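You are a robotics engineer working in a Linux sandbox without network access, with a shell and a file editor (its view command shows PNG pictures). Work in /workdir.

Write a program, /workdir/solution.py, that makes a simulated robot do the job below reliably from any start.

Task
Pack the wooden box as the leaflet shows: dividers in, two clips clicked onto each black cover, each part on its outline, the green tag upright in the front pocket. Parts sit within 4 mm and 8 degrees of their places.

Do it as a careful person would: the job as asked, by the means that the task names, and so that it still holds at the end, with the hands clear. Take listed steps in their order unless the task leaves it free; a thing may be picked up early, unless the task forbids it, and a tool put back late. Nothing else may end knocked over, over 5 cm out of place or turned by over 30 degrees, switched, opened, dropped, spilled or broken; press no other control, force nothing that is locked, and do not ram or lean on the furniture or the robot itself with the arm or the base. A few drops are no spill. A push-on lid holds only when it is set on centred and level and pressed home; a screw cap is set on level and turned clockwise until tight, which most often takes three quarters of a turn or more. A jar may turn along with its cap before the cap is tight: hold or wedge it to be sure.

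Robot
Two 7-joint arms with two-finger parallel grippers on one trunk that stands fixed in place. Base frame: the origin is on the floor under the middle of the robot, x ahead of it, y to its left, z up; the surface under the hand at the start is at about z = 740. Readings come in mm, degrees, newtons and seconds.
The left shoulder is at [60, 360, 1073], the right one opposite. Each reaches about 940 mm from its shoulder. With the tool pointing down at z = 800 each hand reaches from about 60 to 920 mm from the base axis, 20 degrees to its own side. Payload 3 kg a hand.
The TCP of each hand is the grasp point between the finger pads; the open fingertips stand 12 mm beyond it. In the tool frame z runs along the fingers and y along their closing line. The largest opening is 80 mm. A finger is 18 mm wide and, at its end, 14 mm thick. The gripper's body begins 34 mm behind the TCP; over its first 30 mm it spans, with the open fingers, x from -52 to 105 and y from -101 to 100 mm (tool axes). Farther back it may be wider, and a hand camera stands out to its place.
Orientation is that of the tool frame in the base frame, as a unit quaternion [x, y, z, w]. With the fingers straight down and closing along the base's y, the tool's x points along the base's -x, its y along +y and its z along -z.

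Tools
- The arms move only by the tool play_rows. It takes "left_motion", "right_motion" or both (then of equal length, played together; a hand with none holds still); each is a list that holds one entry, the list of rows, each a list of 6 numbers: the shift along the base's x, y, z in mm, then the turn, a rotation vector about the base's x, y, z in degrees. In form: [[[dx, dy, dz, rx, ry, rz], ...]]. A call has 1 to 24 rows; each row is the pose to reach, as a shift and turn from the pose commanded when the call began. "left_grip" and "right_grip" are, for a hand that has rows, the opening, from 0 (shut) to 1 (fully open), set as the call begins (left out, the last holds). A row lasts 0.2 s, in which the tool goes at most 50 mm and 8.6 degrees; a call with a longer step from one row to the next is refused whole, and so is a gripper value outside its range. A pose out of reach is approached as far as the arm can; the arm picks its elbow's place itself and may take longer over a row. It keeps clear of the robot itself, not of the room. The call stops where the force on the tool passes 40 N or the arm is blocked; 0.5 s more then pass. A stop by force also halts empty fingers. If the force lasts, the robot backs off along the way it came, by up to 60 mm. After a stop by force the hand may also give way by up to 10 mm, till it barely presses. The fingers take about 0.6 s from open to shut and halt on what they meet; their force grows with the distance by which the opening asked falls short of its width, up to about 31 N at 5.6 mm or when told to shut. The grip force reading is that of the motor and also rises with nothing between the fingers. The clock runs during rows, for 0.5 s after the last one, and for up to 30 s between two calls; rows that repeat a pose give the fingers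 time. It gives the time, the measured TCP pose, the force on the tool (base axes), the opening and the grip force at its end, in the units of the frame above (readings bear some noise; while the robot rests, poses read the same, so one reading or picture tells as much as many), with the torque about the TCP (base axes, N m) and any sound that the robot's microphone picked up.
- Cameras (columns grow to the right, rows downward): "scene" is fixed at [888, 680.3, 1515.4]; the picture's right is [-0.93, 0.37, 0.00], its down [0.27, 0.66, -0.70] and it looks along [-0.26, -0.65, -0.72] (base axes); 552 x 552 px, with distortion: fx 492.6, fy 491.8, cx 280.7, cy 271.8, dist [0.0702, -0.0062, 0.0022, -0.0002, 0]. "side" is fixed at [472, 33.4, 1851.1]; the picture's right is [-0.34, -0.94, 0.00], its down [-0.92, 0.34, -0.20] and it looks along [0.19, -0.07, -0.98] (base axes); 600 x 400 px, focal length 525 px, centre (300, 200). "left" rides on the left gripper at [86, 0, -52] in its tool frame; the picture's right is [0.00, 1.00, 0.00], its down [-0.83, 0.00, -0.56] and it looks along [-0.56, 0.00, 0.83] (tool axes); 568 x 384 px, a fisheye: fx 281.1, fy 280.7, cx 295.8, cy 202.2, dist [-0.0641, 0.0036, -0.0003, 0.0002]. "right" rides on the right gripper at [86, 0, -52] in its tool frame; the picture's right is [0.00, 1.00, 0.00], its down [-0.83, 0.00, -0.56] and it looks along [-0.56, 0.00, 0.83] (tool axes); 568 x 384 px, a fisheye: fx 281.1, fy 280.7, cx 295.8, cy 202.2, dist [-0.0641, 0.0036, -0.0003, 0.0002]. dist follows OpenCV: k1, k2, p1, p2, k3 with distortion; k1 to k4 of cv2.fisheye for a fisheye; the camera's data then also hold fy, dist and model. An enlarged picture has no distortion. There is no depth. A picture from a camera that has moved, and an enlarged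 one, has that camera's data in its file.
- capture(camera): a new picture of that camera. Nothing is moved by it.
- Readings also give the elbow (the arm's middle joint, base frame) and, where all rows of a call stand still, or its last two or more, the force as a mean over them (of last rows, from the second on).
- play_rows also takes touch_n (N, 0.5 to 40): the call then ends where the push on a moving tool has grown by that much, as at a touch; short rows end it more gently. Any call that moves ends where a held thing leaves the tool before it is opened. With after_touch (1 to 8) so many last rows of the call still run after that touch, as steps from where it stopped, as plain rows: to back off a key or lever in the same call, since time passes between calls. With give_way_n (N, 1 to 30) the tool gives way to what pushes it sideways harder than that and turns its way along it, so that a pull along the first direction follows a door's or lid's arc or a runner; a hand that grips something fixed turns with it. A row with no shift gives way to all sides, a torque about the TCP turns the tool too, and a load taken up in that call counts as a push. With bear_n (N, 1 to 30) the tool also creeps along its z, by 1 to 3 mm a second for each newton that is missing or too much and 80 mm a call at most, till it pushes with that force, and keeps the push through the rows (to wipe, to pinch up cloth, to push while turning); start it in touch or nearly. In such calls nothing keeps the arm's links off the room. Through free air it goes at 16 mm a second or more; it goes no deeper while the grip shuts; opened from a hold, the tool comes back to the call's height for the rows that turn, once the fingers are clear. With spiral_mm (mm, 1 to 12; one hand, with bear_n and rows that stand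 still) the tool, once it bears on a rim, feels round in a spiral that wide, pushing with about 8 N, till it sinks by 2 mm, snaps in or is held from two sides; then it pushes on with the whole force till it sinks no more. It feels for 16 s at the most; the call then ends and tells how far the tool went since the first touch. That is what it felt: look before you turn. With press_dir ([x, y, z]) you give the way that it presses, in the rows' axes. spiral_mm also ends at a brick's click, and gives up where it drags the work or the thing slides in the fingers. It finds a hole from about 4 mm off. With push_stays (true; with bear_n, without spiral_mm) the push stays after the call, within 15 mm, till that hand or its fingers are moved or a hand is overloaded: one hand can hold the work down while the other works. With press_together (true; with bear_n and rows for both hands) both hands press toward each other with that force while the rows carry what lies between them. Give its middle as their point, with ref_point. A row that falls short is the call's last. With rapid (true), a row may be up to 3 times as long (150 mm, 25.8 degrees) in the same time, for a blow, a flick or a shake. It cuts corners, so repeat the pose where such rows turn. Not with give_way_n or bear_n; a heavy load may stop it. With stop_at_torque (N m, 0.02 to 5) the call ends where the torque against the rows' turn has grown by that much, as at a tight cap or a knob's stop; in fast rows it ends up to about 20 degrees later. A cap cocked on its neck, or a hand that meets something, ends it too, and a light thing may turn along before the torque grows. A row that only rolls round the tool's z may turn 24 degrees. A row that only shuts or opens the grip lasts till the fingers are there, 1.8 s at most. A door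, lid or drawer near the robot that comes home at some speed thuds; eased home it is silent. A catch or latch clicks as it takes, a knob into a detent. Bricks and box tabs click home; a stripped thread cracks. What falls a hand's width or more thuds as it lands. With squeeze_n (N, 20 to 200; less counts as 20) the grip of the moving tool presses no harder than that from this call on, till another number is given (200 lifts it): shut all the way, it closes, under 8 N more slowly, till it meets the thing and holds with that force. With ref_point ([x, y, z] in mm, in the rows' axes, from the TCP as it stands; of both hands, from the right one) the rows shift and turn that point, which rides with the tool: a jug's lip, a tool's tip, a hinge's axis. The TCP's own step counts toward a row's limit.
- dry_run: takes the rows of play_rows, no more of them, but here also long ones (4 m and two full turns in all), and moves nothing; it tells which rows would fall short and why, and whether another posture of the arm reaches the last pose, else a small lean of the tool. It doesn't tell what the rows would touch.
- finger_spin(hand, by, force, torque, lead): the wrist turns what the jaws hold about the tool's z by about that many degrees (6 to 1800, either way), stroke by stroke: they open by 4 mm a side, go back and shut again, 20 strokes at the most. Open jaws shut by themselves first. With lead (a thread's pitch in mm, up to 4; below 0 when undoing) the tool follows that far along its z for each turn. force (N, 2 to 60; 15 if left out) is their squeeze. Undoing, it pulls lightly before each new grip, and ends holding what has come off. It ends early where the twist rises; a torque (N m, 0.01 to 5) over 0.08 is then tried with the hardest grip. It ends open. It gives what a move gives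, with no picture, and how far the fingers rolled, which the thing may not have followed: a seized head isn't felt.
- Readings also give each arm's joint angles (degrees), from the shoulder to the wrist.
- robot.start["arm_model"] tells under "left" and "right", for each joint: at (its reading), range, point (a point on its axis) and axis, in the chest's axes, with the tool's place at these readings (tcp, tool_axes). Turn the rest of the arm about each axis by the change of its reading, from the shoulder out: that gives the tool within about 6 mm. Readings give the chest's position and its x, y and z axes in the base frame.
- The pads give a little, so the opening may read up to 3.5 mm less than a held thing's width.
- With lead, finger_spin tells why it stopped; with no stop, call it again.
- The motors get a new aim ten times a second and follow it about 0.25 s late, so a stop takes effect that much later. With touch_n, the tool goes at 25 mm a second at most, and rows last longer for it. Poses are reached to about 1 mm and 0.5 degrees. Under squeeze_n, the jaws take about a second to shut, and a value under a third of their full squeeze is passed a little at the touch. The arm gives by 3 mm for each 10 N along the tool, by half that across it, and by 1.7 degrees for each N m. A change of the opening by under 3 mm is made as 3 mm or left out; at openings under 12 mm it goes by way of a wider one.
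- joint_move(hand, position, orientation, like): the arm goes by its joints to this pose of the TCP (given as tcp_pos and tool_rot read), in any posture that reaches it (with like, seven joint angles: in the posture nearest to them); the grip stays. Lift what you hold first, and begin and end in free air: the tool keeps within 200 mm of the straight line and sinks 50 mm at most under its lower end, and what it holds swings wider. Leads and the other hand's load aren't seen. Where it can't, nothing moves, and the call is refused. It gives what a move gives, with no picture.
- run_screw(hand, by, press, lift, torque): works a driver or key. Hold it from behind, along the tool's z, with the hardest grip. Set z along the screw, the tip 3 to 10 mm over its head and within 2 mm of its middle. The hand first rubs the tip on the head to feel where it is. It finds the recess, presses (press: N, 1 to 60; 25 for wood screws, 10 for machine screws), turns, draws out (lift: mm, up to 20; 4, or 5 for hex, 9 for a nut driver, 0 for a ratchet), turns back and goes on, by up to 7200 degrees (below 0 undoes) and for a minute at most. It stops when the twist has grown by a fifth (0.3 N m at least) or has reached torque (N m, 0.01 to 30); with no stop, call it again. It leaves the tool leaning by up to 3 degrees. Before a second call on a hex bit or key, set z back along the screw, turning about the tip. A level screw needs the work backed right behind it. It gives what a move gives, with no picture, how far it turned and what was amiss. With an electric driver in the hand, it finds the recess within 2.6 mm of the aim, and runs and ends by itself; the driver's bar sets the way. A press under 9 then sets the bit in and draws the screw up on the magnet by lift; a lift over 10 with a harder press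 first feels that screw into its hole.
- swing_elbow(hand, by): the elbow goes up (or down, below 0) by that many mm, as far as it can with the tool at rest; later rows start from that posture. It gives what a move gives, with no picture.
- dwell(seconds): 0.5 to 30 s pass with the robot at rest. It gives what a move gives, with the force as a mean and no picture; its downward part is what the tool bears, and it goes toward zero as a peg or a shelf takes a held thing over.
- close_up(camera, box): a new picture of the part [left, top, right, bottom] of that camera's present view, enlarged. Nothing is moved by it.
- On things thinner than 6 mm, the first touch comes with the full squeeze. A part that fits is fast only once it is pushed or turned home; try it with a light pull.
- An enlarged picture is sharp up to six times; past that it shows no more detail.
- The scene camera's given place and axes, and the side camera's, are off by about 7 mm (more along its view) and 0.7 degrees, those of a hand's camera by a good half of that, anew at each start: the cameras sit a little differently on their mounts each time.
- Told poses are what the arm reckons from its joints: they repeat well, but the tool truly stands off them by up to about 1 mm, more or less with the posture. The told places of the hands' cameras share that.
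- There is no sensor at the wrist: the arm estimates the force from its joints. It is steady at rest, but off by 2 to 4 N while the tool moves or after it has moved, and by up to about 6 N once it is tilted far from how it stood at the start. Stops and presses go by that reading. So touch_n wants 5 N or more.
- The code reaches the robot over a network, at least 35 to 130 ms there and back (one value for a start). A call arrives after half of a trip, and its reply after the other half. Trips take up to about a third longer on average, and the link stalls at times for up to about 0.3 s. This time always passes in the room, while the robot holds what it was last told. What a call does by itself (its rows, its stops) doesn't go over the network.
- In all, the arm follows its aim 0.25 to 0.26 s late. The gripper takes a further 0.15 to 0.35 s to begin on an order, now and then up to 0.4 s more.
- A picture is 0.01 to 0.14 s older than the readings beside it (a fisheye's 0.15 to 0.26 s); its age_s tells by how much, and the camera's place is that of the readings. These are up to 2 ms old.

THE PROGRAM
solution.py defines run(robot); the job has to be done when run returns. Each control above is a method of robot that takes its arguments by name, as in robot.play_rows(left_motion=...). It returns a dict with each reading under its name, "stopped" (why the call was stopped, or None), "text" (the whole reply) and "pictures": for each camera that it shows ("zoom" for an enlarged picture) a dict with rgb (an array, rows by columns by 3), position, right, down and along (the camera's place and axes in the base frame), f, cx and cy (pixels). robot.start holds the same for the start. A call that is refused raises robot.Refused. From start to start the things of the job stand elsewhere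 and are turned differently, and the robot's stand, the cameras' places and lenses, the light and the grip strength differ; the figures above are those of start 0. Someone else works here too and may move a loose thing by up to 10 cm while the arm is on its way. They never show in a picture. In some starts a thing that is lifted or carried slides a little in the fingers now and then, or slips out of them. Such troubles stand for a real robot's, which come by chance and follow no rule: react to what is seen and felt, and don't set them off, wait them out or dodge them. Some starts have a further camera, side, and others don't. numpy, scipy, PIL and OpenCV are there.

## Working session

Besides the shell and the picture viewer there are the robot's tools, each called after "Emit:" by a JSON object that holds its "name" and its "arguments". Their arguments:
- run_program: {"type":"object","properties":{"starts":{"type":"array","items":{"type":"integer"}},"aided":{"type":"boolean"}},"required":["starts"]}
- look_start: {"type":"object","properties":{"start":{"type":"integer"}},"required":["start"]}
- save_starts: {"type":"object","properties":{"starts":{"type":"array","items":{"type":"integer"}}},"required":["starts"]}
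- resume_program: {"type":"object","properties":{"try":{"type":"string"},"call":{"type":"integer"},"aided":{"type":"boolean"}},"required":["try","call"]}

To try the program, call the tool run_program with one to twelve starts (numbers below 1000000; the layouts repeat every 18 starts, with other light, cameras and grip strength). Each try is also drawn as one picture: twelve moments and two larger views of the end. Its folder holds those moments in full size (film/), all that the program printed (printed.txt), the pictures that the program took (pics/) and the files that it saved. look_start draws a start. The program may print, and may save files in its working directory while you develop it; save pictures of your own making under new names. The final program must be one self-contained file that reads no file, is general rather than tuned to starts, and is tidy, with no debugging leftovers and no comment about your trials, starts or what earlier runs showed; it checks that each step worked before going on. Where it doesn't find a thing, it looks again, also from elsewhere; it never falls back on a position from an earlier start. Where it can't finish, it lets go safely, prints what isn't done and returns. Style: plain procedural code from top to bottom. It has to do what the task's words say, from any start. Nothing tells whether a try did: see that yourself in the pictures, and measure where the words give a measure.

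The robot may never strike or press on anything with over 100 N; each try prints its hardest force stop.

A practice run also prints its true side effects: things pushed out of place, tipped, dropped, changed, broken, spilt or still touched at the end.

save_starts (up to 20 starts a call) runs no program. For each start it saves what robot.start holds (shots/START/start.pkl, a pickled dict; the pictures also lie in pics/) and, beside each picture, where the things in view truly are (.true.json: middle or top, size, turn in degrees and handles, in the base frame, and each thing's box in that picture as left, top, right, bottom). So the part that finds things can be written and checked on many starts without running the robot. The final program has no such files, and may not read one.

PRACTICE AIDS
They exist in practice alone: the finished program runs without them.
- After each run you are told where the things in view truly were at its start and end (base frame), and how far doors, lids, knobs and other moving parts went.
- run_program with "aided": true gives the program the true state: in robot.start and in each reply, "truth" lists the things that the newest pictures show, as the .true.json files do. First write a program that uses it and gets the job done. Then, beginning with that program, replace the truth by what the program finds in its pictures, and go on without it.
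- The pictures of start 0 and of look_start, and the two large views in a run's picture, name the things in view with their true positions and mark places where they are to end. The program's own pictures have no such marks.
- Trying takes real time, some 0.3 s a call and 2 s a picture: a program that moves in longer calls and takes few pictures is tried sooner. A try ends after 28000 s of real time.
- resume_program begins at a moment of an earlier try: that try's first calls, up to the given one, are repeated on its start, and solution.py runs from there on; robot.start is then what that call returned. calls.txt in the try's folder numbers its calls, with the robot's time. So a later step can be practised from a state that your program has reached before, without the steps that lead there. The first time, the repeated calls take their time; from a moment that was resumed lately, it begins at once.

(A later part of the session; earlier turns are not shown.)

```bash
cd /workdir; cat src/50_plan.py
```

```text
# ------------------------------------------------------------------ choosing how to hold a thing

def grip(tips, yaw, before, after, span, lean=0, sway=0, cost=0, hold=0, rest=UPRIGHT, slack=0):
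    """A way to hold a thing that rests as `rest`.

    It has the fingertips in the thing's frame, the tool's yaw, the openings before and after, the width
    that is held, and by how much the tool may lean about the closing line and sway across it."""
    return dict(tips=np.array(tips, float), yaw=yaw, before=before, after=after, span=span, lean=lean, sway=sway, cost=cost,
                hold=hold, rest=rest, slack=slack)


def flat_grips(places):
    return [grip((x, -0.5, 23), yaw, 58, 56, 46, 0, 20, rest=FLAT, cost=(x / 22) ** 2) for x in places for yaw in (0, 180)]


def sideways_grips(thickness):
    """Grips on a part that stands on its side. They open wide, to leave it room to tip over."""
    return [grip((-6, 0, thickness / 2), yaw, thickness + 10, 64, thickness, rest=SIDEWAYS, slack=1) for yaw in (-90, 90)]


def scooping_grips():
    """Grips on a lying clip from every side, also off its middle, for where there is little room."""
    return [grip(np.array([4, 0, 12]) + lying(CLIP_SIDE)[:3, :3].T @ placed(pose_at([0, 0, 0], yaw), [off, 0, 0]), yaw, 31, 30, 19, 0 if off or yaw % 18 else 24,
                 rest=CLIP_SIDE, slack=5, cost=20 + 3 * abs(off)) for yaw in range(0, 360, 6) for off in (0, -3, 3)]


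GRIPS = {
    "long": [grip((x, 0, 32), 0, 30, 20, 4, 16, 40, cost=abs(x)) for x in (0, -24, 24)] + flat_grips((-133, -108, -86, -63, 0, 63, 86, 108, 133)),
    "short": [grip((-30, 0, 32), 0, 30, 20, 4, 16, 40), grip((30, 0, 32), 0, 30, 20, 4, 16, 40, cost=8)] + flat_grips((-100, -76, -52, 0, 52, 76, 100)),
    "tag": [grip((0, 0, 49), 90, 76, 72, 60, 24, slack=-1), grip((0, 0, 46), 0, 26, 20, 4, 24, 30, cost=25)]
           + [grip((0, -0.5, 14), yaw, 74, 70, 60, rest=FLAT, slack=-1) for yaw in (-90, 90)]
           + [grip((0, -0.5, 32), yaw, 76, 74, 64, rest=FLAT, slack=-1, cost=10) for yaw in (0, 180)]
           + [grip(tips, yaw, 26, 20, 4, rest=rest) for tips, rest in (((-17, 0, 22), SIDEWAYS), ((0, 0, 13), UPTURNED)) for yaw in (0, 180)],
    "cover": [grip((0, 0, 7), 90, 0, 0, 11.5, 8, 13, hold=20), grip((0, 0, 4), 90, 58, 54, 42, 38, 13, cost=20)] + sideways_grips(14),
    "cup": [grip((0, 0, 19.5), 90, 60, 46.5, 42, 38, 13), grip((0, 0, 22), 90, 0, 0, 8, 8, 13, hold=17, cost=45)]
           + [grip((0, 45, 18), yaw, 18, 14, 3.5, 38, 13, cost=40) for yaw in (0, 180)]
           + [grip((-4, y, 15), yaw, 46, 42, 30, 16, rest=CUP_SIDE, cost=10 - abs(y) / 4) for y in (-32, 0, 32) for yaw in (-90, 90)]
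           + [grip((0, y, 14), 90, 60, 52, 39, rest=UPTURNED, slack=2) for y in (-25, 25)],
    "bezel": [grip((0, 0, 7), 0, 22, 14, 7.5, 16, 13), grip((0, 0, 4), 90, 60, 56, 43, 38, 13, cost=20)] + sideways_grips(17),
    "clip": [grip((0, 0, 9.5), 0, 28, 17, 12, 24)]
            + [grip((5.5, 0, -1), yaw, 32, 28, 18, rest=CLIP_SIDE, slack=1) for yaw in (0, 180)]
            + [grip((0, 0, 4), 0, 28, 24, 16, rest=UPTURNED)] + scooping_grips(),
}


def tool_on(way, pitch, roll=0):
    """The tool's pose in the frame of the thing that it holds."""
    lie = lying(way["rest"])[:3, :3]
    axes = lie.T @ tool_at([0, 0, 0], way["yaw"], pitch, roll)[:3, :3]
    return framed(way["tips"] + lie[2] * (5 + 6 * abs(np.sin(np.radians(pitch)))) - 7 * axes[:, 2], axes)


def twins(kind, pose):
    """The poses in which a thing looks and fits the same."""
    return [pose @ pose_at([0, 0, 0], yaw) for yaw in np.arange(0, 360, 6 if kind == "clip" else 180)]


BODY = np.vstack([lattice((-24, -101, -35.5), (24, 101, -35.5), 6), lattice((-32, -101, -50), (32, 101, -50), 12),
                  lattice((-52, -28, -46), (-30, 28, -46), 7), lattice((70, -20, -42), (105, 20, -42), 7),
                  lattice((-55, -55, -110), (110, 55, -110), 22), lattice((-65, -65, -190), (65, 65, -190), 26)])


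@functools.lru_cache
def finger_points(opening):
    profile = [(0, 12), (4, 12), (8, 12), (11, 12), (14.5, 12), (14.5, 3), (14.5, -6), (17.5, -10.5), (20.5, -15), (23.5, -19.5),
               (26.5, -24), (32, -29), (38, -33)]
    return np.array([(x, side * (opening / 2 + y), z) for y, z in profile for x in (-9, -4.5, 0, 4.5, 9) for side in (-1, 1)])


def block_of(kind, pose):
    """An upright block round a thing: its frame, half sizes and top."""
    frame, points = level_frame(kind, pose), placed(pose, np.vstack(pieces_of(kind)))
    return frame, np.abs(within(frame, points)[:, :2]).max(0), points[:, 2].max()


def blocks_at(pose, parts):
    """Upright blocks for parts, each a middle, half sizes and a top in the frame `pose`."""
    return [(pose @ pose_at([*middle, 0]), np.array(half, float), pose[2, 3] + top) for middle, half, top in parts]


def box_walls():
    (inner_x, inner_y), (outer_x, outer_y) = BOX_INNER, BOX_OUTER
    parts = [(POCKET[:2], (34, 6), 33)]
    for side in (-1, 1):
        parts += [((side * (inner_x + outer_x) / 2, 0), ((outer_x - inner_x) / 2, outer_y), RIM),
                  ((0, side * (inner_y + outer_y) / 2), (outer_x, (outer_y - inner_y) / 2), RIM),
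                  ((side * (outer_x + 6), 0), (7, 65), RIM - 8)]
    return blocks_at(S["box"], parts)


def obstacles(but=None):
    """Upright blocks for the box, the holders and every thing except one."""
    if S["box"] is None:
        return []
    blocks = box_walls() + blocks_at(S["box"], [((0, 0), BOX_OUTER, 0)])
    for slot, half in zip(S["rack"], (21, 30, 30)):
        cheeks = [((x, side * (half + 3) / 2), (9, (half - 3) / 2), RACK_BAR_TOP) for x in RACK_BARS for side in (-1, 1)]
        blocks += blocks_at(slot, [((0, 0), (90, half), 0)] + cheeks)
    for slot in S["stand"]:
        blocks += blocks_at(slot, [((0, 0), (34, 21), 0)] + [((0, y), (34, 4.5), RACK_BAR_TOP) for y in (-7.5, 7.5)])
    return blocks + [block_of(thing["kind"], thing["pose"]) for thing in S["things"] if but is None or (thing is not but and thing["on"] is not but)]


def gap_to(points, blocks):
    """The least distance from points to the blocks."""
    gap = np.inf
    for pose, half, top in blocks:
        near = points[points[:, 2] < top + 30]
        if len(near):
            local = np.abs((near[:, :2] - pose[:2, 3]) @ pose[:2, :2]) - half
            gap = min(gap, np.maximum(local.max(1), near[:, 2] - top).min())
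    return gap


def depth_in(kind, pose, blocks):
    """How far a thing at this pose stands clear of the table and the blocks; below 0 it would be in them."""
    points = placed(pose, np.vstack(pieces_of(kind)))
    return min(gap_to(points, blocks), points[:, 2].min() - TABLE)


def height_over(points, blocks, margin):
    """How far points could sink before one meets the table or a block that is wider by `margin`."""
    heights = [points[covers(pose, half + margin, points), 2].min(initial=np.inf) - top for pose, half, top in blocks]
    return min([points[:, 2].min() - TABLE] + heights)


def room_gap(points):
    return (points[:, 2] - TABLE - height_at(S["room"], points)).min()


def strain(hand, tool, opening, blocks, own):
    """How awkward a tool pose is; infinite if it is out of reach or the hand would touch something."""
    reach, twist = reach_left(hand, tool), abs(angles(hand, tool)[0] - easy_yaw(hand, tool[:3, 3]))
    inward = 410 - np.linalg.norm((placed(tool, [0, 0, -207]) - S["shoulder"][hand])[:2])
    if reach < 3 or twist > 140 or inward > 90:
        return np.inf
    body, fingers = placed(tool, BODY), placed(tool, finger_points(opening))
    gap = min(gap_to(fingers, blocks), 25)
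    if gap >= 1:
        gap = min(gap, gap_to(body, blocks + [own]), room_gap(body) - 3)
    return np.inf if gap < 1 or room_gap(fingers) < 0.5 else 40 / gap + 80 / reach + max(0, twist - 90) / 5 + max(0, inward) / 4


def as_resting(kind, pose, rest):
    """Those twins of a pose that come nearest to this way of resting."""
    poses = twins(kind, pose)
    tilts = [tilt_of(twin @ lying(rest).T) for twin in poses]
    return [twin for twin, tilt in zip(poses, tilts) if tilt < min(tilts) + 0.01 and tilt < 85]


def easiest(hand, poses, way, pitch, opening, blocks, own, rolls=(0,)):
    """The least awkward tool pose that holds a thing resting at one of `poses` in this way: cost, thing's pose, roll."""
    best = (np.inf, None, 0)
    for roll in rolls if poses else ():
        on = tool_on(way, pitch, roll)
        for twin in poses:
            lean = 180 - tilt_of(twin @ on)
            cost = 1.5 * abs(roll) + max(0, lean - np.hypot(pitch, roll)) / 2
            if cost < best[0] and lean < 45:
                best = min(best, (cost + strain(hand, twin @ on, opening, blocks, own), twin, roll), key=lambda option: option[0])
    return best


def pinches(way, tool, blocks):
    """Whether something else would come between the fingers as they shut."""
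    tips = lattice((-7, way["span"] / 2 + 2, 11), (7, way["before"] / 2, 11), 3)
    return way["before"] > way["span"] + 4 and gap_to(placed(tool, np.vstack([tips, tips * [1, -1, 1]])), blocks) < 0


def holds_at(kind, pose, blocks, picking):
    """For each hand, grip and pitch that works at a pose, the easiest tool pose there."""
    found, trapped = {}, kind in PLATES and tilt_of(pose) > 70 and depth_in(kind, raised(pose, 4), blocks) < -2.5
    own, poses = block_of(kind, pose), {rest: as_resting(kind, pose, rest) for rest in {way["rest"] for way in GRIPS[kind]}}
    for hand in () if trapped else SIDE:
        for k, way in enumerate(GRIPS[kind]):
            sway = min(way["sway"], abs(tilt_of(pose) - 90) + 2) * picking
            rolls = [r for r in (0, -5, 5, -9, 9, -13, 13, -20, 20, -30, 30, -40, 40) if abs(r) <= sway]
            for pitch in (p for p in (0, -8, 8, -16, 16, -24, 24, -31, 31, -38, 38) if abs(p) <= way["lean"]):
                option = easiest(hand, poses[way["rest"]], way, pitch, way["before" if picking else "after"], blocks, own, rolls)
                if np.isfinite(option[0]) and not (picking and pinches(way, option[1] @ tool_on(way, pitch, option[2]), blocks)):
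                    found[hand, k, pitch] = option
    return found


def base_cost(kind, key):
    return GRIPS[kind][key[1]]["cost"] + abs(key[2]) * (3 if kind == "clip" else 1)


def tried_before(thing, way):
    """What it costs that a way has been tried more than once on a thing that lies here."""
    middle = middle_of(thing["kind"], thing["pose"])
    return 50 * max(0, sum(way == other and np.linalg.norm(middle - p) < 20 for other, p in S["tried"]) - 1)


def ranked(kind, holds):
    return sorted(holds, key=lambda key: base_cost(kind, key) + holds[key][0])


def resting_places(thing, rest, blocks):
    """Poses at which a thing can be set down for a new grip, the nearest to it and the box first."""
    kind, lie, middle = thing["kind"], resting(thing["kind"], rest), S["box"][1, 3]
    in_holder = kind in PLATES and rest == UPRIGHT
    if in_holder:
        spots = [slot for slot in S["rack"] if not any(covers(slot, np.array([150, 10]), other["pose"][:3, 3])
                                                       for other in S["things"] if other is not thing and other["step"] is None)]
        if kind == "tag":
            spots = [slot @ pose_at([x, 0, 0]) for slot in spots for x in RACK_BARS] + S["stand"]
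    else:
        yaws = range(0, 360, 30) if rest != UPRIGHT else [0] if kind == "clip" else range(0, 180, 30)
        spots = [pose_at([x, y, TABLE], yaw) @ lie for x, y in grid((360, middle - 400), (720, middle + 420), 40).reshape(-1, 2) for yaw in yaws]
    half = np.maximum(np.abs(placed(lie, corners_of(kind))[:, :2]).max(0) + 22, 60)
    around = within(lie, lattice((*-half, 5), (*half, 5), 10))
    for spot in sorted(spots, key=lambda spot: np.linalg.norm((spot - thing["pose"])[:2, 3]) + np.linalg.norm((spot - S["box"])[:2, 3])):
        points = placed(spot, around)
        if in_holder or (points[:, 0].min() > WORK_LOW[0] and room_gap(points) > 0 and gap_to(points, blocks) > 0):
            yield spot


def first_resting_place(thing, keys, onward, blocks, tipping=False):
    """The nearest resting place that one of the holds `keys` gets to and one of `onward`, if any, takes it from."""
    kind = thing["kind"]

    def works(key, spot, opening):
        way = GRIPS[kind][key[1]]
        cost, twin, _ = easiest(key[0], as_resting(kind, spot, way["rest"]), way, key[2], way[opening], blocks, block_of(kind, spot))
        return twin if cost < (40 if tipping else 18) else None

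    for spot in resting_places(thing, TIPPING if tipping else GRIPS[kind][keys[0][1]]["rest"], blocks):
        if not onward or any(works(key, spot, "before") is not None for key in onward):
            for key in keys:
                twin = works(key, spot, "after")
                if twin is not None:
                    return key, twin
    return None


def leaning_in(hand, lean):
    """The tool's poses at the meeting place as it leans toward the other hand with its camera outward or behind."""
    return tool_at(MEETING, -90 * SIDE[hand], lean), tool_at(MEETING, 0, 0, -SIDE[hand] * lean)


def meetings(kind, key):
    """The upright holds in which the other hand can take over a thing held as `key`, each with the poses of both tools."""
    hand, way, found = OTHER[key[0]], GRIPS[kind][key[1]], []
    giving, poses = finger_points(way["after"]), twins(kind, np.linalg.inv(tool_on(way, 0)))
    takers = [(k, other) for k, other in enumerate(GRIPS[kind]) if other["rest"] == UPRIGHT and way["slack"] < 3]
    for (k, other), pitch, twin in itertools.product(takers, (0, 16), poses):
        relative = twin @ tool_on(other, pitch)
        lean, taking = tilt_of(relative) / 2, placed(relative, finger_points(other["before"]))
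        for giver, taker in itertools.product(leaning_in(key[0], lean), leaning_in(hand, lean)):
            if np.allclose((giver @ relative)[:3, :3], taker[:3, :3], atol=0.03):
                giver = shifted(giver, -giver[:3, :3] @ relative[:3, 3] / 2)
                gap = min(cdist(np.vstack([BODY, giving]), placed(relative, BODY)).min(), cdist(BODY, taking).min())
                if gap > 14 and cdist(giving, taking).min() > 3.5:
                    found.append((other["cost"] + 2 * pitch - gap, (hand, k, pitch), giver, giver @ relative))
    return [meeting[1:] for meeting in sorted(found, key=lambda meeting: meeting[0])]


def plan_righting(thing, picks, blocks):
    """For a thing that lies: a place to tip it onto its foot, a handover that stands it up or a place where one can begin."""
    kind, keys = thing["kind"], ranked(thing["kind"], picks)
    rest, ends, handovers = GRIPS[kind][keys[0][1]]["rest"], {}, {}
    if kind in COLUMN and rest == SIDEWAYS:
        tip = first_resting_place(thing, keys, None, blocks, tipping=True)
        return [dict(key=tip[0], end=tip[1], onward=60)] if tip else []
    for key in ((hand, k, 0) for hand in SIDE for k, way in enumerate(GRIPS[kind]) if way["rest"] == rest):
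        for meeting in meetings(kind, key):
            if meeting[0] not in ends:
                ends[meeting[0]] = first_resting_place(thing, [meeting[0]], None, blocks)
            if ends[meeting[0]]:
                handovers.setdefault(key, dict(key=key, end=ends[meeting[0]][1], meeting=meeting, onward=60))
    ready = [handovers[key] for key in keys if key in handovers]
    relay = not ready and handovers and first_resting_place(thing, keys[:3], list(handovers), blocks)
    return [dict(key=relay[0], end=relay[1], onward=120)] if relay else ready[:1]


def plan(things, goal):
    """Choose a thing and how to carry it: straight to the goal, or else to a place where it can be taken anew."""
    kind, jobs = things[0]["kind"], []
    for thing in things:
        blocks = obstacles(but=thing)
        picks, puts = holds_at(kind, thing["pose"], blocks, True), holds_at(kind, goal, blocks, False)
        picks = {key: (pick[0] + tried_before(thing, key[:2]), *pick[1:]) for key, pick in picks.items()}
        standing = {key: pick for key, pick in picks.items() if GRIPS[kind][key[1]]["rest"] == UPRIGHT}
        options = [dict(key=key, end=puts[key][1], direct=True, onward=puts[key][0]) for key in standing if key in puts]
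        if standing and puts and min((base_cost(kind, key) + picks[key][0] + puts[key][0] for key in picks if key in puts), default=np.inf) > 70:
            onward = ranked(kind, puts)[:3]
            relay = first_resting_place(thing, ranked(kind, standing)[:3], onward, blocks)
            if relay:
                options.append(dict(key=relay[0], end=relay[1], onward=40 + base_cost(kind, onward[0]) + puts[onward[0]][0]))
        if len(picks) > len(standing):
            options += plan_righting(thing, {key: pick for key, pick in picks.items() if key not in standing}, blocks)
        for option in options:
            key, (cost, start, roll) = option["key"], picks[option["key"]]
            jobs.append(dict(option, cost=base_cost(kind, key) + cost + option["onward"], thing=thing, hand=key[0], way=GRIPS[kind][key[1]],
                             pitch=key[2], start=start, roll=roll))
    return min(jobs, key=lambda job: job["cost"], default=None)


def presses_on(thing, blocks):
    """The best tool poses in which shut fingers press on a thing, each with its cost and hand."""
    own = frame, half, top = block_of(thing["kind"], thing["pose"])
    reach, presses = np.maximum(half - 12, 5), []
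    yaws = np.r_[np.arange(0, 360, 15), yaw_of(S["box"]) - yaw_of(frame) + np.arange(0, 360, 90)]
    for x, y in lattice((*-reach, 0), (*reach, 0), reach.max() / 3)[:, :2]:
        options = []
        for hand, yaw, pitch in itertools.product(SIDE, yaws, (0, -15, 15, -30)):
            tool = frame @ tool_on(grip((x, y, top - frame[2, 3]), yaw, 0, 0, 0), pitch)
            options.append((strain(hand, tool, 0, blocks, own) + abs(pitch) / 2 + 8 * np.hypot(*(x, y) / half), hand, tool))
        presses += sorted(options, key=lambda press: press[0])[:8]
    return sorted((press for press in presses if np.isfinite(press[0])), key=lambda press: press[0])


def slides(kind, pose, yaw, blocks):
    """The motions, ever longer, that slide a thing in one direction; a divider veers and turns where it grazes something."""
    room, step = min(depth_in(kind, raised(pose, 2), blocks), 0) - 1.5, max(6, SIZE[kind].max() / 20)
    veers = list(itertools.product((0, -2, 2, -4, 4, -7, 7), (0, -1, 1, -2.5, 2.5))) if kind in DIVIDERS else [(0, 0)]
    motion = np.eye(4)
    for _ in range(24):
        ahead, options = pose_at(middle_of(kind, motion @ pose), yaw), []
        for aside, turn in veers:
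            onward = ahead @ pose_at([step, aside, 0], turn) @ np.linalg.inv(ahead) @ motion
            depth = depth_in(kind, raised(onward @ pose, 2), blocks)
            if depth >= room:
                options.append((min(depth, 0.5) - abs(aside) / 8 - abs(turn) / 4, onward))
                if depth >= 0.5 and not aside and not turn:
                    break
        if not options:
            return
        motion = max(options, key=lambda option: option[0])[1]
        yield motion


def ease_after(kind, pose, blocks):
    """What the best grip costs on a thing that has been slid to this pose; a divider drops flat once nothing holds it up."""
    frame, perched = level_frame(kind, pose), 0
    if kind in DIVIDERS and frame[2, 3] > TABLE + 4:
        flat = pose_at([*frame[:2, 3], TABLE], yaw_of(frame)) @ resting(kind, FLAT)
        pose, perched = (flat, 0) if depth_in(kind, raised(flat, 2), blocks) > 1 else (pose, 25)
    return min((base_cost(kind, key) + 3 * hold[0] + perched for key, hold in holds_at(kind, pose, blocks, True).items()), default=np.inf)


def plan_drag(thing):
    """For a thing that no grip gets at: the hand, the tool pose that presses on it, the direction and the motions toward free room."""
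    kind, pose, blocks = thing["kind"], thing["pose"], obstacles(but=thing)
    if holds_at(kind, pose, blocks, True):
        return None
    own, presses, best, drag = block_of(kind, pose), presses_on(thing, blocks), np.inf, None
    free = middle_of(kind, next(resting_places(thing, RESTS[kind][0], blocks), pose))
    for k, yaw in enumerate(np.r_[yaw_of(own[0]) + np.arange(0, 360, 90), yaw_of(S["box"]) + np.arange(0, 360, 22.5)]):
        left, motions = list(presses), []
        for motion in slides(kind, pose, yaw, blocks):
            motions = motions + [motion]
            while left and not all(np.isfinite(strain(left[0][1], moved @ left[0][2], 0, blocks, own)) for moved in motions[::-1]):
                del left[0]
            cost = left[0][0] + 2 * len(motions) + tried_before(thing, k) if left else np.inf
            if cost >= best:
                break
            cost += min(ease_after(kind, motion @ pose, blocks), 500 + np.linalg.norm(middle_of(kind, motion @ pose) - free))
            if cost < best:
                best, drag = cost, (*left[0][1:], k, motions)
    return drag
```

```bash
cd /workdir; head -c 29000 src/60_do.py
```

```text
# ------------------------------------------------------------------ getting about

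def load_points(hand):
    """Points of the hand and of what it holds, in the tool's frame."""
    points, load = [BODY, finger_points(width(hand))], load_of(hand)
    if load:
        corners = corners_of(load["thing"]["kind"])
        points.append(placed(load["pose"], lattice(corners.min(0), corners.max(0), 8)))
    return np.vstack(points)


def clear_height(hand, poses):
    """By how much the poses have to be raised for the hand and its load to pass over everything."""
    load = load_of(hand)
    points, margin = np.vstack([placed(pose, load_points(hand)) for pose in poses]), 12.0
    if load and load["way"]["rest"] == FLAT:
        margin += abs(load["way"]["tips"][0]) / 3
    return max(0.0, margin - room_gap(points), margin - height_over(points, obstacles(but=load and load["thing"]), margin))


def travel(hand, pose):
    """Go to a pose, or as near as the arm reaches: up as far as needed, across and down. False if it didn't get there."""
    start, pose = S["aim"][hand], in_reach(hand, pose)
    level = max(start[2, 3], pose[2, 3])
    ends = [raised(end, level - end[2, 3]) for end in (start, pose)]
    lift = clear_height(hand, between(hand, *ends, 12) + ends)
    ends = [in_reach(hand, raised(end, lift)) for end in ends]
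    poses = []
    for a, b, step in zip([start] + ends, ends + [pose], (20, 35, 20)):
        if np.abs(change_of(a, b)).max() > 0.01:
            poses += [in_reach(hand, on_the_way) for on_the_way in between(hand, a, b, step)]
    return play(hand, poses + [pose]) or np.abs(change_of(tool_pose(hand), pose)).max() < 12


def rest_pose(hand):
    return tool_at(PARKED[hand], 0, -10)


def straighten(hand):
    """Give an arm its first posture back if its elbow has wandered round."""
    if abs(S["read"][hand + "_joint angles"][2]) < 45 or S["load"]:
        return
    pose = shifted(rest_pose(hand), [90, -SIDE[hand] * 220, 0])
    travel(hand, raised(S["aim"][hand], (pose - S["aim"][hand])[2, 3]))
    note("straighten", hand, S["read"][hand + "_joint angles"])
    with contextlib.suppress(S["robot"].Refused):
        S["read"] = S["robot"].joint_move(hand=hand, position=pose[:3, 3].tolist(), like=S["posture"][hand],
                                          orientation=Rotation.from_matrix(pose[:3, :3]).as_quat().tolist())
        S["aim"][hand] = tool_pose(hand)
    note("straightened", hand, S["read"][hand + "_joint angles"], S["read"]["stopped"])


def use(hand):
    """Get the other hand out of the way and this one ready."""
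    other = OTHER[hand]
    straighten(other)
    if np.abs(change_of(S["aim"][other], rest_pose(other))).max() > 5:
        travel(other, rest_pose(other))
    straighten(hand)


def look_past(hand, at=None, span=None):
    """A picture in which what the hand holds counts as being in the way."""
    view, load = look(hand, at, span), load_of(hand)
    if load:
        corners = placed(load["pose"], corners_of(load["thing"]["kind"]))
        view["blocks"].append((corners.min(0) - 2, corners.max(0) + 2))
    return view


def look_from(hand, pose):
    travel(hand, pose)
    return look_past(hand)


def look_round(hand, p):
    """Pictures of the table round a point."""
    yaw = bearing(hand, p)
    return [look_from(hand, tool_at(placed(pose_at([p[0], p[1], TABLE], yaw), spot), yaw, pitch))
            for spot, pitch in (((-60, 70, 250), -15), ((-60, -70, 250), -15), ((70, 0, 250), -5))]


# ------------------------------------------------------------------ surveying the table

def sweep(shift):
    """Pictures of the whole table from both hands."""
    views = []
    for hand in SIDE:
        use(hand)
        set_grip(hand, 80)
        spots = [(560, y, 300, -20) for y in (460, 290, 120)] + [(740, y, 260, 0) for y in (120, 290, 460)]
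        views += [look_from(hand, tool_at([x + shift, SIDE[hand] * (y - shift), TABLE + z], 0, pitch)) for x, y, z, pitch in spots]
    return views


def box_views(hand, turns):
    """Enlarged pictures of the box from above, with the hand turned by each of `turns`."""
    middle, views = S["box"][:3, 3], []
    for by, height in turns:
        travel(hand, tool_at(middle + [0, 0, height], bearing(hand, middle) + by, -8))
        views.append(view_of(hand, S["robot"].close_up(camera=hand, box=[126, 10, 466, 350])["pictures"]["zoom"]))
    return views


def learn_box(views):
    """Find the box, seat both hand cameras by its outlines and read which way round it stands."""
    S["box"] = rough_box(views, (300, -650), (1000, 650))
    for hand in ("right", "left"):
        use(hand)
        close = box_views(hand, [(0, 200), (-SIDE[hand] * 90, 170), (-SIDE[hand] * 45, 140), (SIDE[hand] * 45, 170)])
        if not calibrate(close + best_views([view for view in views if view["hand"] == hand], S["box"][:3, 3], 2)):
            S["box"] = None
            return False
        note("calibrated", hand, change_of(S["told mount"][hand], S["mount"][hand]), S["box"][:3, 3], yaw_of(S["box"]))
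    S["box"] = max((S["box"], S["box"] @ pose_at([0, 0, 0], 180)), key=lambda box: label_match(box, close))
    return True


def new_thing(kind, pose):
    """A loose thing: `step` is the one it is packed by, `on` the cover it is clicked onto, `sure` whether it was seen from all round."""
    return dict(kind=kind, pose=pose, step=None, on=None, sure=False)


def missing(kind):
    return COUNT[kind] - sum(thing["kind"] == kind for thing in S["things"])


def list_things(views):
    """List anew the loose things that the views show standing on the table or in the box."""
    S["things"] = packed(*COUNT)
    box, middle = (S["box"], np.array(BOX_OUTER) + 3), S["box"][:2, 3]
    for kind, inside in itertools.product(COUNT, (False, True)):
        if not missing(kind) or (inside and kind in PLATES):
            continue
        taken = [(thing["pose"], SIZE[thing["kind"]][:2] / 2 + (14 if thing["kind"] in PLATES and thing["step"] is None else 3)) for thing in S["things"]]
        if inside:
            found = [pose for pose in find(kind, views, middle - 190, middle + 190, TABLE + FLOOR, taken) if covers(*box, pose[:3, 3])]
        else:
            found = find(kind, views, WORK_LOW, WORK_HIGH, TABLE + (RACK_FOOT if kind in PLATES else 0), taken + [box])
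        for pose in found:
            if missing(kind) and not any(covers(other, half + SIZE[kind].min() / 2, pose[:3, 3]) for other, half in taken):
                S["things"].append(new_thing(kind, pose))
                taken.append((pose, SIZE[kind][:2] / 2 + 3))
    note("things", [(t["kind"], *np.rint([*t["pose"][:2, 3], yaw_of(t["pose"])]).astype(int).tolist()) for t in S["things"] if t["step"] is None])


def move_box(box):
    for thing in packed(*COUNT):
        thing["pose"] = box @ np.linalg.inv(S["box"]) @ thing["pose"]
    S["box"] = box


def fit_box(views, start, mm):
    """Correct the box's pose, which is within about `mm` of `start`; False if the views don't show it there."""
    box, quality, shown = align("box", start, views, [mm, mm, 0, 0, 0, mm / 4])
    note("box", change_of(S["box"], box)[[0, 1, 5]], quality, shown, pic=(views[-1], "box", box))
    if quality > 0.5 and shown > 0.1:
        move_box(box)
    return quality > 0.5 and shown > 0.1


def follow_box(views):
    """Find the box again where it may have been moved to."""
    if fit_box(views, S["box"], 3.0):
        return True
    rough = rough_box(views, S["box"][:2, 3] - 330, S["box"][:2, 3] + 330)
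    move_box(min(twins("box", rough), key=lambda box: abs(wrap(yaw_of(box) - yaw_of(S["box"])))))
    return fit_box(views, S["box"], 7.0) and fit_box(views, S["box"], 2.0)


def close_views(kind, p):
    """Enlarged pictures of a place from all round."""
    hand, views = nearer_hand(p), []
    use(hand)
    set_grip(hand, 80)
    for turn in (-115, -40, 40, 115):
        yaw = easy_yaw(hand, p) + turn
        spot = placed(pose_at([*p[:2], TABLE], yaw), [35, 0, 120 + SIZE[kind].max() / 3])
        travel(hand, tool_at(spot, yaw))
        views.append(look(hand, p, 1.3 * SIZE[kind].max() + 50))
    return views


def search(thing, views, low, high, best):
    """Look closely where the views show a thing and where it last was; True if it is found with a score over `best`."""
    kind, places, found = thing["kind"], [], None
    likely = [pose for _, pose in find_anyhow(thing, views, np.array(low), np.array(high))]
    for rough in likely[:1] + [thing["pose"]] + likely[1:]:
        p = np.minimum(middle_of(kind, rough), [np.inf, np.inf, TABLE + FLOOR + RIM])
        if best < 0.7 and len(places) < 4 and all(np.linalg.norm(p[:2] - other) > 25 for other in places):
            places.append(p[:2])
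            close = close_views(kind, p)
            for score, pose in find_anyhow(thing, close, p[:2] - 20, p[:2] + 20):
                if score > best:
                    best, found = score, pose
                    note("FOUND", kind, score, middle_of(kind, found), tilt_of(found), pic=(marked(kind, close[1]), kind, found))
    if found is not None:
        place(thing, found)
        thing["sure"] = True
    return found is not None


def survey():
    """Look over the table, from other places too if need be, till the box and all things are found."""
    for shift in (0, 45, -35):
        views = sweep(shift)
        S["grey"] = {hand: table_grey([view for view in views if view["hand"] == hand]) for hand in SIDE}
        if not (learn_box(views) if S["box"] is None else follow_box(best_views(views, S["box"][:3, 3] + [0, 0, RIM], 3))):
            continue
        S["room"] = map_room(views)
        list_things(views)
        if not packed(*COUNT):
            S["rack"] = max(S["rack"], [thing["pose"] for thing in S["things"] if thing["kind"] in DIVIDERS], key=len)
            S["stand"] = S["stand"] or [thing["pose"] for thing in S["things"] if thing["kind"] == "tag"]
        for kind in COUNT:
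            for _ in range(missing(kind)):
                thing = new_thing(kind, S["box"])
                if search(thing, views, WORK_LOW, WORK_HIGH, 0.42):
                    S["things"].append(thing)
        if not any(map(missing, COUNT)):
            return
    if S["box"] is None:
        raise Stuck("the box was not found")


def look_again(hand, thing):
    """Look for a thing that isn't where it should be: near there first, then everywhere."""
    thing["step"], p = None, middle_of(thing["kind"], thing["pose"])
    use(hand)
    set_grip(hand, 80)
    views = look_round(hand, p)
    fit_box(views, S["box"], 3.0)
    if not search(thing, views, p[:2] - 190, p[:2] + 190, 0.55):
        survey()


# ------------------------------------------------------------------ measuring from close by

def spread_for(kind, mm):
    return [mm, mm, 0, 0, 0, 0 if kind == "clip" else 50 * mm / SIZE[kind].max()]


def measure(hand, kind, pose, mm=3.0):
    """The pose of a thing that stands about at `pose`, from where the hand is; None if it isn't there."""
    view = look_past(hand, placed(pose, [0, 0, SIZE[kind][2] / 2]), 1.5 * SIZE[kind].max() + 25)
    found, quality, shown = align(kind, pose, [view], spread_for(kind, mm))
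    good = quality > 0.75 or (quality > (0.45 if kind in PLATES else 0.33) and right_colour(kind, found, [view]))
    good = good and shown > 0.3 and whole_length(kind, found, [view])
    note("measure", kind, change_of(pose, found)[[0, 1, 5]], quality, shown, good, pic=(view, kind, found))
    return found if good else None


def track_box(hand):
    """Correct the box's pose by a picture from where the hand is; False if the hand had to go and look for it."""
    if fit_box([look_past(hand)], S["box"], 2.0):
        return True
    if not follow_box(look_round(hand, S["box"][:3, 3])) and not follow_box(look_round(hand, S["box"][:3, 3] + [50, 0, 0])):
        raise Stuck("the box was not found again")
    return False


def in_hand(hand, roll):
    """Look whether the held thing has tipped or slid in the fingers. A divider shows only its edge there."""
    load = S["load"]
    kind = load["thing"]["kind"]
    if kind in DIVIDERS or load["way"]["rest"] != UPRIGHT:
        return
    view = look(hand, placed(tool_pose(hand) @ load["pose"], [0, 0, SIZE[kind][2] / 2]), 1.5 * SIZE[kind].max() + 25)
    expected, tip = view["tool"] @ load["pose"], 0.7 + abs(roll) / 2
    spreads = ([0.8, 0.7, 0.5, 0.5, 0, 0], [0.8, 0.7, 4, 0.5, 0, 0]) if kind == "clip" else ([0.1, 0.7, 0.1, tip, 0.1, 0.7], [1.5, 0.7, 5, tip, 4, 0.7])
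    still, slid = (align(kind, expected, [view], spread, view["tool"]) for spread in spreads)
    moved = np.linalg.norm(placed(slid[0], corners_of(kind)) - placed(still[0], corners_of(kind)), axis=1).max()
    pose, quality, _ = slid if slid[1] > max(0.5, still[1] + 0.1) and moved > 3.2 else still
    note("in hand", kind, change_of(load["pose"], np.linalg.inv(view["tool"]) @ pose), still[1], slid[1], moved, pic=(view, kind, pose))
    if quality > 0.4:
        load["pose"] = np.linalg.inv(view["tool"]) @ pose


def place(thing, pose):
    """Note a thing's new pose, and that of the clips on it."""
    for clip in S["things"]:
        if clip["on"] is thing:
            clip["pose"] = pose @ np.linalg.inv(thing["pose"]) @ clip["pose"]
    thing["pose"] = pose


# ------------------------------------------------------------------ taking and putting

def view_point(hand, kind, pose, on):
    """The tool pose from which a thing is measured for the grip `on`: for a plate, one that faces it."""
    if kind not in PLATES or abs(on[1, 1]) < 0.5 or tilt_of(pose) > 45:
        return raised(pose @ on, 60)
    above = placed(pose, [0, 0, SIZE[kind][2] + 30 + 0.38 * SIZE[kind][0]])
    middle = easy_yaw(hand, above)
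    return tool_at(above, middle + wrap(yaw_of(pose) + 90 - middle, 180))


def load_up(thing, key):
    """Count a thing as carried in the hold `key`."""
    way = GRIPS[thing["kind"]][key[1]]
    S["load"] = dict(thing=thing, key=key, hand=key[0], way=way, pose=np.linalg.inv(tool_on(way, key[2])))
    thing.update(step=None, on=None)


def unload():
    """Count the carried thing as lying where the hand has it."""
    load, S["load"] = S["load"], None
    place(load["thing"], tool_pose(load["hand"]) @ load["pose"])


def locate(job, on):
    """Go over a thing and, if it stands level, measure it from there; its pose, or None if it isn't there."""
    hand, thing = job["hand"], job["thing"]
    kind, pose, sure = thing["kind"], job["start"], thing["sure"]
    thing["sure"] = False
    for _ in range(3):
        if not travel(hand, view_point(hand, kind, pose, on)):
            return None
        found = measure(hand, kind, pose, 8.0 if kind in PLATES else 3.0) if tilt_of(pose) < 4 else None
        if found is None:
            return pose if sure else None
        moved, pose = np.linalg.norm((found - pose)[:3, 3]), found
        if moved < 2.5:
            break
    for slots in (S["rack"], S["stand"]) if kind in PLATES and not sure else ():
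        slots[:] = [pose if np.linalg.norm((slot - pose)[:3, 3] * [1, 1, 10]) < 15 else slot for slot in slots]
    return pose


def take(job):
    """Look at the thing, grip it and lift it; False if it wasn't there or the grip failed."""
    hand, way, thing = job["hand"], job["way"], job["thing"]
    kind, on = thing["kind"], tool_on(way, job["pitch"], job["roll"])
    use(hand)
    set_grip(hand, 80)
    pose = locate(job, on)
    if pose is None:
        return False
    place(thing, pose)
    set_grip(hand, way["before"])
    up = max((-(pose @ tool_on(way, 0, roll))[:3, 2] for roll in (0, job["roll"])), key=lambda up: up[2])
    height = ((placed(pose, corners_of(kind)) - placed(pose, way["tips"])) @ up).max() + 8
    fingers, blocks = placed(pose @ on, finger_points(way["before"])), obstacles(but=thing)
    over = shifted(pose @ on, max(height, 6 - height_over(fingers, blocks, 6)) * up)
    deeper = np.clip(height_over(fingers, blocks, 0) + 0.5, 2, 6) if way["rest"] == FLAT else 0
    if kind in PLATES or up[2] < 0.99:
        travel(hand, raised(over, 20))
    short = np.inf
    if move(hand, over, step=10, rest=1):
        if way["rest"] != UPRIGHT:
            settle(hand, over)
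        short = lower(hand, shifted(pose @ on, -deeper * up)) - deeper
    if short < 2.5:
        set_grip(hand, way["hold"])
        if abs(width(hand) - way["hold"]) < 1:
            S["empty"].append(middle_of(kind, pose))
    note("take", kind, hand, short, width(hand), push(hand))
    if short >= 2.5 or not holding(hand, way):
        set_grip(hand, way["before"])
        move(hand, in_reach(hand, shifted(S["aim"][hand], 60 * up)), step=10)
        return False
    load_up(thing, job["key"])
    if deeper:
        S["load"]["pose"] = np.linalg.inv(tool_pose(hand)) @ pose
    move(hand, raised(S["aim"][hand], 25 if kind in PLATES else 12), step=5)
    return True


def drag(thing, hand, tool, way, motions):
    """Press on a thing with shut fingers and slide it along."""
    kind, pose = thing["kind"], thing["pose"]
    note("== drag", kind, hand, angles(hand, tool), tool[:3, 3], change_of(tool, motions[-1] @ tool)[[0, 1, 5]])
    S["tried"].append((way, middle_of(kind, pose)))
    use(hand)
    set_grip(hand, 0)
    if not travel(hand, raised(tool, 25)):
        return
    settle(hand, raised(tool, 15))
    depth = placed(tool, finger_points(0))[:, 2].min() - TABLE
    felt = lower(hand, raised(tool, -depth), 1.5) - depth
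    note("felt", felt, depth, push(hand))
    pressed, blocks = S["aim"][hand], obstacles(but=thing)
    stages = [pressed] + list(itertools.takewhile(lambda stage: gap_to(placed(stage, np.vstack([BODY, finger_points(0)])), blocks) > -1,
                                                  (motion @ pressed for motion in motions)))
    if 1 - depth < felt < 4.5:
        play(hand, [row for a, b in zip(stages, stages[1:]) for row in between(hand, a, b, 5)], bear_n=6)
        place(thing, shifted(pose, (tool_pose(hand) - pressed)[:3, 3] / 2))
    move(hand, in_reach(hand, raised(tool_pose(hand), 50)), step=8)


def lean_in(hand, tool):
    """Bring a hand upright to its own side of a meeting and lean it from there into the pose."""
    travel(hand, tool_at([tool[0, 3], SIDE[hand] * 230, MEETING[2]], angles(hand, tool)[0]))
    move(hand, tool, step=20, rest=1)
    settle(hand, tool)


def swung(hand):
    """The pose in the giving tool of a divider, which may have swung in its fingers, as the other hand's camera sees it."""
    load = S["load"]
    kind, giver, views = load["thing"]["kind"], tool_pose(load["hand"]), [marked(load["thing"]["kind"], look(hand))]
    poses = [pose_at([0, 0, 8]) @ nudge([0, 0, 0, 0, swing, 0]) @ pose_at([0, 0, -8]) @ load["pose"] for swing in np.arange(-30, 30.1, 0.5)]
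    scores = [agreement(kind, giver @ pose, views) for pose in poses]
    note("swing", np.argmax(scores) / 2 - 30, max(scores), scores[60], pic=(views[0], kind, giver @ poses[np.argmax(scores)]))
    return poses[np.argmax(scores)] if max(scores) > 0.3 else load["pose"]


def hand_over(job):
    """Pass the held thing to the other hand; False if that didn't get hold of it."""
    giver, (key, giving, taking) = job["hand"], job["meeting"]
    hand, way = key[0], GRIPS[job["thing"]["kind"]][key[1]]
    lean_in(giver, giving)
    set_grip(hand, way["before"])
    lean_in(hand, taking @ pose_at([0, 0, -45]))
    if job["thing"]["kind"] in DIVIDERS:
        S["load"]["pose"] = swung(hand)
        move(giver, tool_for(giving @ np.linalg.inv(tool_on(job["way"], 0))), step=5, rest=1)
    lower(hand, taking)
    set_grip(hand, way["hold"])
    note("handover", change_of(tool_pose(hand), taking), width(hand), S["read"][hand + "_contact_force"])
    taken = holding(hand, way)
    if taken:
        load_up(job["thing"], key)
    free, opening = (giver, job["way"]["after"]) if taken else (hand, way["before"])
    set_grip(free, opening)
    move(free, S["aim"][free] @ pose_at([0, 0, -60]), step=6)
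    use(OTHER[free])
    return taken


def let_go(hand):
    """Open the grip and draw the hand straight up."""
    opening = S["load"]["way"]["after"]
    unload()
    set_grip(hand, opening)
    move(hand, raised(S["aim"][hand], 22), step=5)
    move(hand, in_reach(hand, raised(S["aim"][hand], 45)), step=15, rest=1)


def tool_for(pose):
    """The tool pose that brings the carried thing to `pose`."""
    return pose @ np.linalg.inv(S["load"]["pose"])


def next_offset(step):
    """A small shift for this attempt at a step: none at first, then to each side in turn."""
    S["attempts"][step] += 1
    return pose_at([*RETRIES[(S["attempts"][step] - 1) % len(RETRIES)], 0])


def press_clip(hand, seated):
    """Push the held clip down into its socket, keeping it on the socket's axis, till it clicks."""
    S["heard"], idle = "", push(hand)
    for _ in range(26):
        miss, force = (seated - tool_pose(hand))[:3, 3], push(hand) - idle
        note(" press", miss, force, S["heard"])
        if "snap" in S["heard"] or force > 30 or (force > 9 and miss[2] < -3.2) or miss[2] > 5:
            break
        move(hand, shifted(S["aim"][hand], [*(0.6 * miss[:2]), -0.9]))
    note("pressed", miss, force, S["heard"])
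    for _ in range(8):
        if push(hand) - idle > 3:
            move(hand, shifted(S["aim"][hand], [*(0.6 * (seated - tool_pose(hand))[:2, 3]), 1.2]))
    return "snap" in S["heard"]


def cover_under(step):
    return min(packed("cover"), key=lambda cover: np.linalg.norm((cover["pose"] - S["box"] @ seat_of(step))[:3, 3]))


def goal_of(step):
    """Where a step's thing has to go now: for a clip, the socket of the cover as that lies."""
    goal = S["box"] @ seat_of(step)
    if STEPS[step][0] != "clip":
        return goal
    sockets = [cover_under(step)["pose"] @ pose_at([0, y, SOCKET_FLOOR]) for y in SOCKETS]
    return min(sockets, key=lambda socket: np.linalg.norm((socket - goal)[:3, 3]))


def find_socket(hand, step):
    """The middle of a socket's floor, measured past the clip in the hand; None if it isn't seen."""
    cover = cover_under(step)
    found = measure(hand, "cover", cover["pose"], 2.0)
    if found is None:
        return None
    place(cover, found)
    socket = raised(goal_of(step), -SOCKET_FLOOR)
    view = look_past(hand, placed(socket, [0, 0, SOCKET_TOP]), 45)
    found, quality, shown = align("socket", socket, [view], [0.8, 0.8, 0, 0, 0, 0])
    note("socket", change_of(socket, found)[:2], quality, shown, pic=(view, "socket", found))
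    return placed(found if quality > 0.4 else socket, [0, 0, SOCKET_FLOOR])


def put_clip(job):
    """Click the held clip into its socket; False if it is still in the hand."""
    hand, step, yaw = job["hand"], job["step"], yaw_of(job["end"])
    for attempt in range(3):
        over = tool_for(pose_at(goal_of(step)[:3, 3] + [0, 0, RIM + 15], yaw))
        travel(hand, shifted(over, placed(pose_at([0, 0, 0], yaw), [45, 0, 10 * attempt])))
        in_hand(hand, 0)
        socket = find_socket(hand, step) if track_box(hand) else None
        if socket is None:
            continue
        seated = tool_for(pose_at(socket, yaw) @ next_offset(step))
        if move(hand, raised(seated, RIM), rest=1) and lower(hand, raised(seated, 6.5), 3.0) < 2:
            settle(hand, raised(seated, 6.0))
            if press_clip(hand, seated):
                let_go(hand)
                job["thing"].update(on=cover_under(step), pose=goal_of(step))
                S["clicked"].add(step)
                return True
        move(hand, raised(seated, RIM), step=6)
    return False


def set_down(hand, end):
    """Lower the held thing till it stands at `end`, feeling for the slot with the tag; gives how far above that it stopped."""
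    kind, short = S["load"]["thing"]["kind"], 0
    past = -0.3 if kind in PLATES else 0.3
    for aside in (0, 1.5, -1.5, 3, -3) if kind == "tag" and tilt_of(end) < 4 else (0,):
        tool = tool_for(end @ pose_at([0, aside, 0]))
        if aside:
            move(hand, raised(S["aim"][hand], 6), step=6)
            move(hand, raised(tool, short + 5), step=3, rest=1)
        short = lower(hand, raised(tool, 3)) + 3
        if short < 4.5:
            short = lower(hand, raised(tool, -past), 1.0) - past
        note("put", kind, hand, short, push(hand), aside)
        if short < 4.5:
            break
    return short


def put_in_box(job):
    """Set the held thing on its place in the box; False if it is still in the hand."""
    hand, kind = job["hand"], job["thing"]["kind"]
    seat, near = np.linalg.inv(S["box"]) @ job["end"], np.linalg.norm((job["end"] - job["start"])[:3, 3]) < 12
    above = RIM + 15 - seat[2, 3]
    for attempt in range(3):
        height = 12
        if attempt or not near:
            travel(hand, raised(tool_for(S["box"] @ seat), above))
            in_hand(hand, job["roll"])
            height = above - 9
            if not track_box(hand):
                continue
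        end = S["box"] @ seat @ next_offset(job["step"])
        move(hand, raised(tool_for(end), height), step=10, rest=1)
        settle(hand, raised(tool_for(end), height))
        if set_down(hand, end) < (14 if kind in DIVIDERS else 2.8):
            let_go(hand)
            place(job["thing"], end)
            return True
        move(hand, in_reach(hand, raised(tool_for(end), above + 30)), step=6)
        if kind in DIVIDERS:
            break
    return False


def put_aside(end, roll):
    """Set the held thing down at a resting place."""
    hand, thing = S["load"]["hand"], S["load"]["thing"]
    travel(hand, raised(tool_for(end), 60 if thing["kind"] in PLATES else 35))
    in_hand(hand, roll)
    move(hand, raised(tool_for(end), 28), step=5, rest=1)
    settle(hand, raised(tool_for(end), 28))
    short = set_down(hand, end)
    let_go(hand)
    place(thing, end)
    return short < 4.5


def press_home(job):
    """Press on a divider with shut fingers; True if its top is felt where that of a seated one is."""
    hand, tips = job["hand"], job["way"]["tips"]
    top = raised(job["thing"]["pose"] @ tool_on(job["way"], job["pitch"]), SIZE["long"][2] - tips[2])
    set_grip(hand, 0)
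    travel(hand, raised(top, 30))
    felt = lower(hand, raised(top, -5), 1.5) - 5
    note("felt", felt, push(hand))
    move(hand, raised(top, 40), step=8)
    return abs(felt) < 2.5


def in_place(kind, pose, step):
    """Whether a thing at this pose sits well at a step's place; a clip must also have clicked there."""
    off = np.linalg.inv(goal_of(step)) @ pose
    note("CHECK", kind, off[:3, 3], wrap(yaw_of(off), 180))
    near = np.linalg.norm(off[:2, 3]) < dict(clip=6, tag=4, cover=2.4).get(kind, 3) and abs(off[2, 3]) < 3 and tilt_of(off) < 8
    return near and (step in S["clicked"] if kind == "clip" else abs(wrap(yaw_of(off), 180)) < 4)


def check(hand, thing):
    """Look whether a packed thing sits at its place in the box; if not, it counts as loose again."""
    kind, yaw = thing["kind"], angles(hand, S["aim"][hand])[0]
    use(hand)
    set_grip(hand, 80)
    for turn, ahead, height in ((0, 35, 150), (0, 0, 130), (40, 20, 170)):
        yaw -= turn * np.sign(yaw - easy_yaw(hand, thing["pose"][:3, 3]))
        over = placed(pose_at(goal_of(thing["step"])[:3, 3] * [1, 1, 0], yaw), [ahead, 0, TABLE + height])
        travel(hand, tool_at(over, yaw))
        found = measure(hand, kind, thing["pose"]) if track_box(hand) else None
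        if found is not None:
            place(thing, found)
            if not in_place(kind, found, thing["step"]):
                thing.update(step=None, sure=True)
            return
    look_again(hand, thing)


def put_anywhere(roll):
    """Set the held thing down at the nearest resting place, or else where it was taken."""
    thing = S["load"]["thing"]
    rest = first_resting_place(thing, [S["load"]["key"]], None, obstacles(but=thing))
    return put_aside(rest[1] if rest else thing["pose"], roll)


def carry(job):
    """Bring the thing just taken to the end of its way and check it there; False if it has to be looked for."""
    hand, thing, step = job["hand"], job["thing"], job["step"]
    kind, upright = thing["kind"], job["way"]["rest"] == UPRIGHT
    if "meeting" in job:
        return put_aside(job["end"], 0) if hand_over(job) else put_anywhere(0) and upright
    if "direct" not in job:
        return put_aside(job["end"], job["roll"]) and upright
    if not (put_clip(job) if kind == "clip" else put_in_box(job)):
        stands = put_anywhere(job["roll"])
        if S["attempts"][step] <= 3:
            return stands
        survey()
        return True
    thing["step"] = step
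    if kind in DIVIDERS:
        return press_home(job)
    check(hand, thing)
    if kind == "clip" and thing["step"] is not None and len(packed("clip")) % 2 == 0:
        check(hand, thing["on"])
    return True


def attempt(job):
    """Take a thing and carry it, and look for it if that goes wrong."""
    hand, thing = job["hand"], job["thi
```

```bash
cd /workdir; tail -c +29001 src/60_do.py; cat src/70_run.py
```

```text
ng"]
    note("== job", thing["kind"], hand, job["key"][1], job["pitch"], job["roll"], job["start"][:2, 3], job["end"][:2, 3], "direct" in job, "meeting" in job, job["cost"])
    S["tried"].append((job["key"][:2], middle_of(thing["kind"], thing["pose"])))
    try:
        if take(job) and carry(job):
            return
    except Lost:
        hand = S["load"]["hand"]
        unload()
        note("LOST", thing["kind"], thing["pose"][:3, 3])
        move(hand, in_reach(hand, raised(S["aim"][hand], 50)), step=10)
        if thing["kind"] in DIVIDERS and "direct" in job and np.linalg.norm((thing["pose"] - job["end"])[:2, 3]) < 5:
            place(thing, job["end"])
            if press_home(job):
                thing["step"] = job["step"]
                return
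    look_again(hand, thing)


def pack(step):
    """Try once to bring a thing one stage nearer to its place for this step, first one that is in the way there; False if there is no way."""
    kind, goal = STEPS[step][0], goal_of(step)
    loose = [thing for thing in S["things"] if thing["kind"] == kind and thing["step"] is None]
    there = [thing for thing in loose if np.linalg.norm((thing["pose"] - goal)[:3, 3]) < 45]
    boxed = [thing for thing in loose if covers(S["box"], np.array(BOX_OUTER), middle_of(kind, thing["pose"]))]
    for thing in there:
        if thing["sure"] and kind not in DIVIDERS and in_place(kind, thing["pose"], step):
            thing.update(step=step, sure=False, on=cover_under(step) if kind == "clip" else None)
            return True
    for things in (there, boxed, loose):
        job = plan(things, goal) if things else None
        if job:
            attempt(dict(job, step=step))
            return True
        for thing in things:
            way = plan_drag(thing)
            if way:
                drag(thing, *way)
                look_again(way[0], thing)
                return True
    return False


# ------------------------------------------------------------------ the job

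def begin(robot):
    start = robot.start
    S.clear()
    S.update(robot=robot, read=start, heard="", box=None, things=[], rack=[], stand=[], load=None,
             tried=[], empty=[], attempts=[0] * len(STEPS), clicked=set(), room=np.zeros(grid(MAP_LOW, MAP_HIGH, MAP_PITCH).shape[:2]))
    S["aim"] = {hand: tool_pose(hand) for hand in SIDE}
    S["shoulder"] = {hand: np.array(start["arm_model"][hand]["point"][0]) + start["chest position"] for hand in SIDE}
    S["posture"] = {hand: start[hand + "_joint angles"] for hand in SIDE}
    S["lens"] = {hand: start["pictures"][hand] for hand in SIDE}
    S["told mount"] = {hand: np.linalg.inv(tool_pose(hand)) @ told_camera(S["lens"][hand]) for hand in SIDE}
    S["mount"] = dict(S["told mount"])


def work():
    """Do the steps in their order, and at the end look once more at the parts on their outlines."""
    survey()
    blocked = []
    for _ in range(50):
        step = steps_left()[0]
        if not pack(step):
            if blocked.count(step) == 2:
                raise Stuck("no way was found to bring a " + STEPS[step][0])
            blocked.append(step)
            survey()
        for thing in [] if steps_left() else packed(*COLUMN):
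            check(nearer_hand(S["box"][:3, 3]), thing)
        if not steps_left():
            return
    raise Stuck("too many attempts have failed")


def clear_away():
    """Set down what is still held and take both hands away from the box."""
    if S["load"]:
        try:
            put_anywhere(0)
        except Lost:
            unload()
    for hand in SIDE:
        use(hand)


def run(robot):
    begin(robot)
    for stage in (work, clear_away):
        try:
            stage()
        except (Stuck, robot.Refused) as reason:
            print("Stopped:", reason)
    print("Not packed: " + ", ".join(STEPS[step][0] for step in steps_left()) if steps_left() else "The box is packed.")
```

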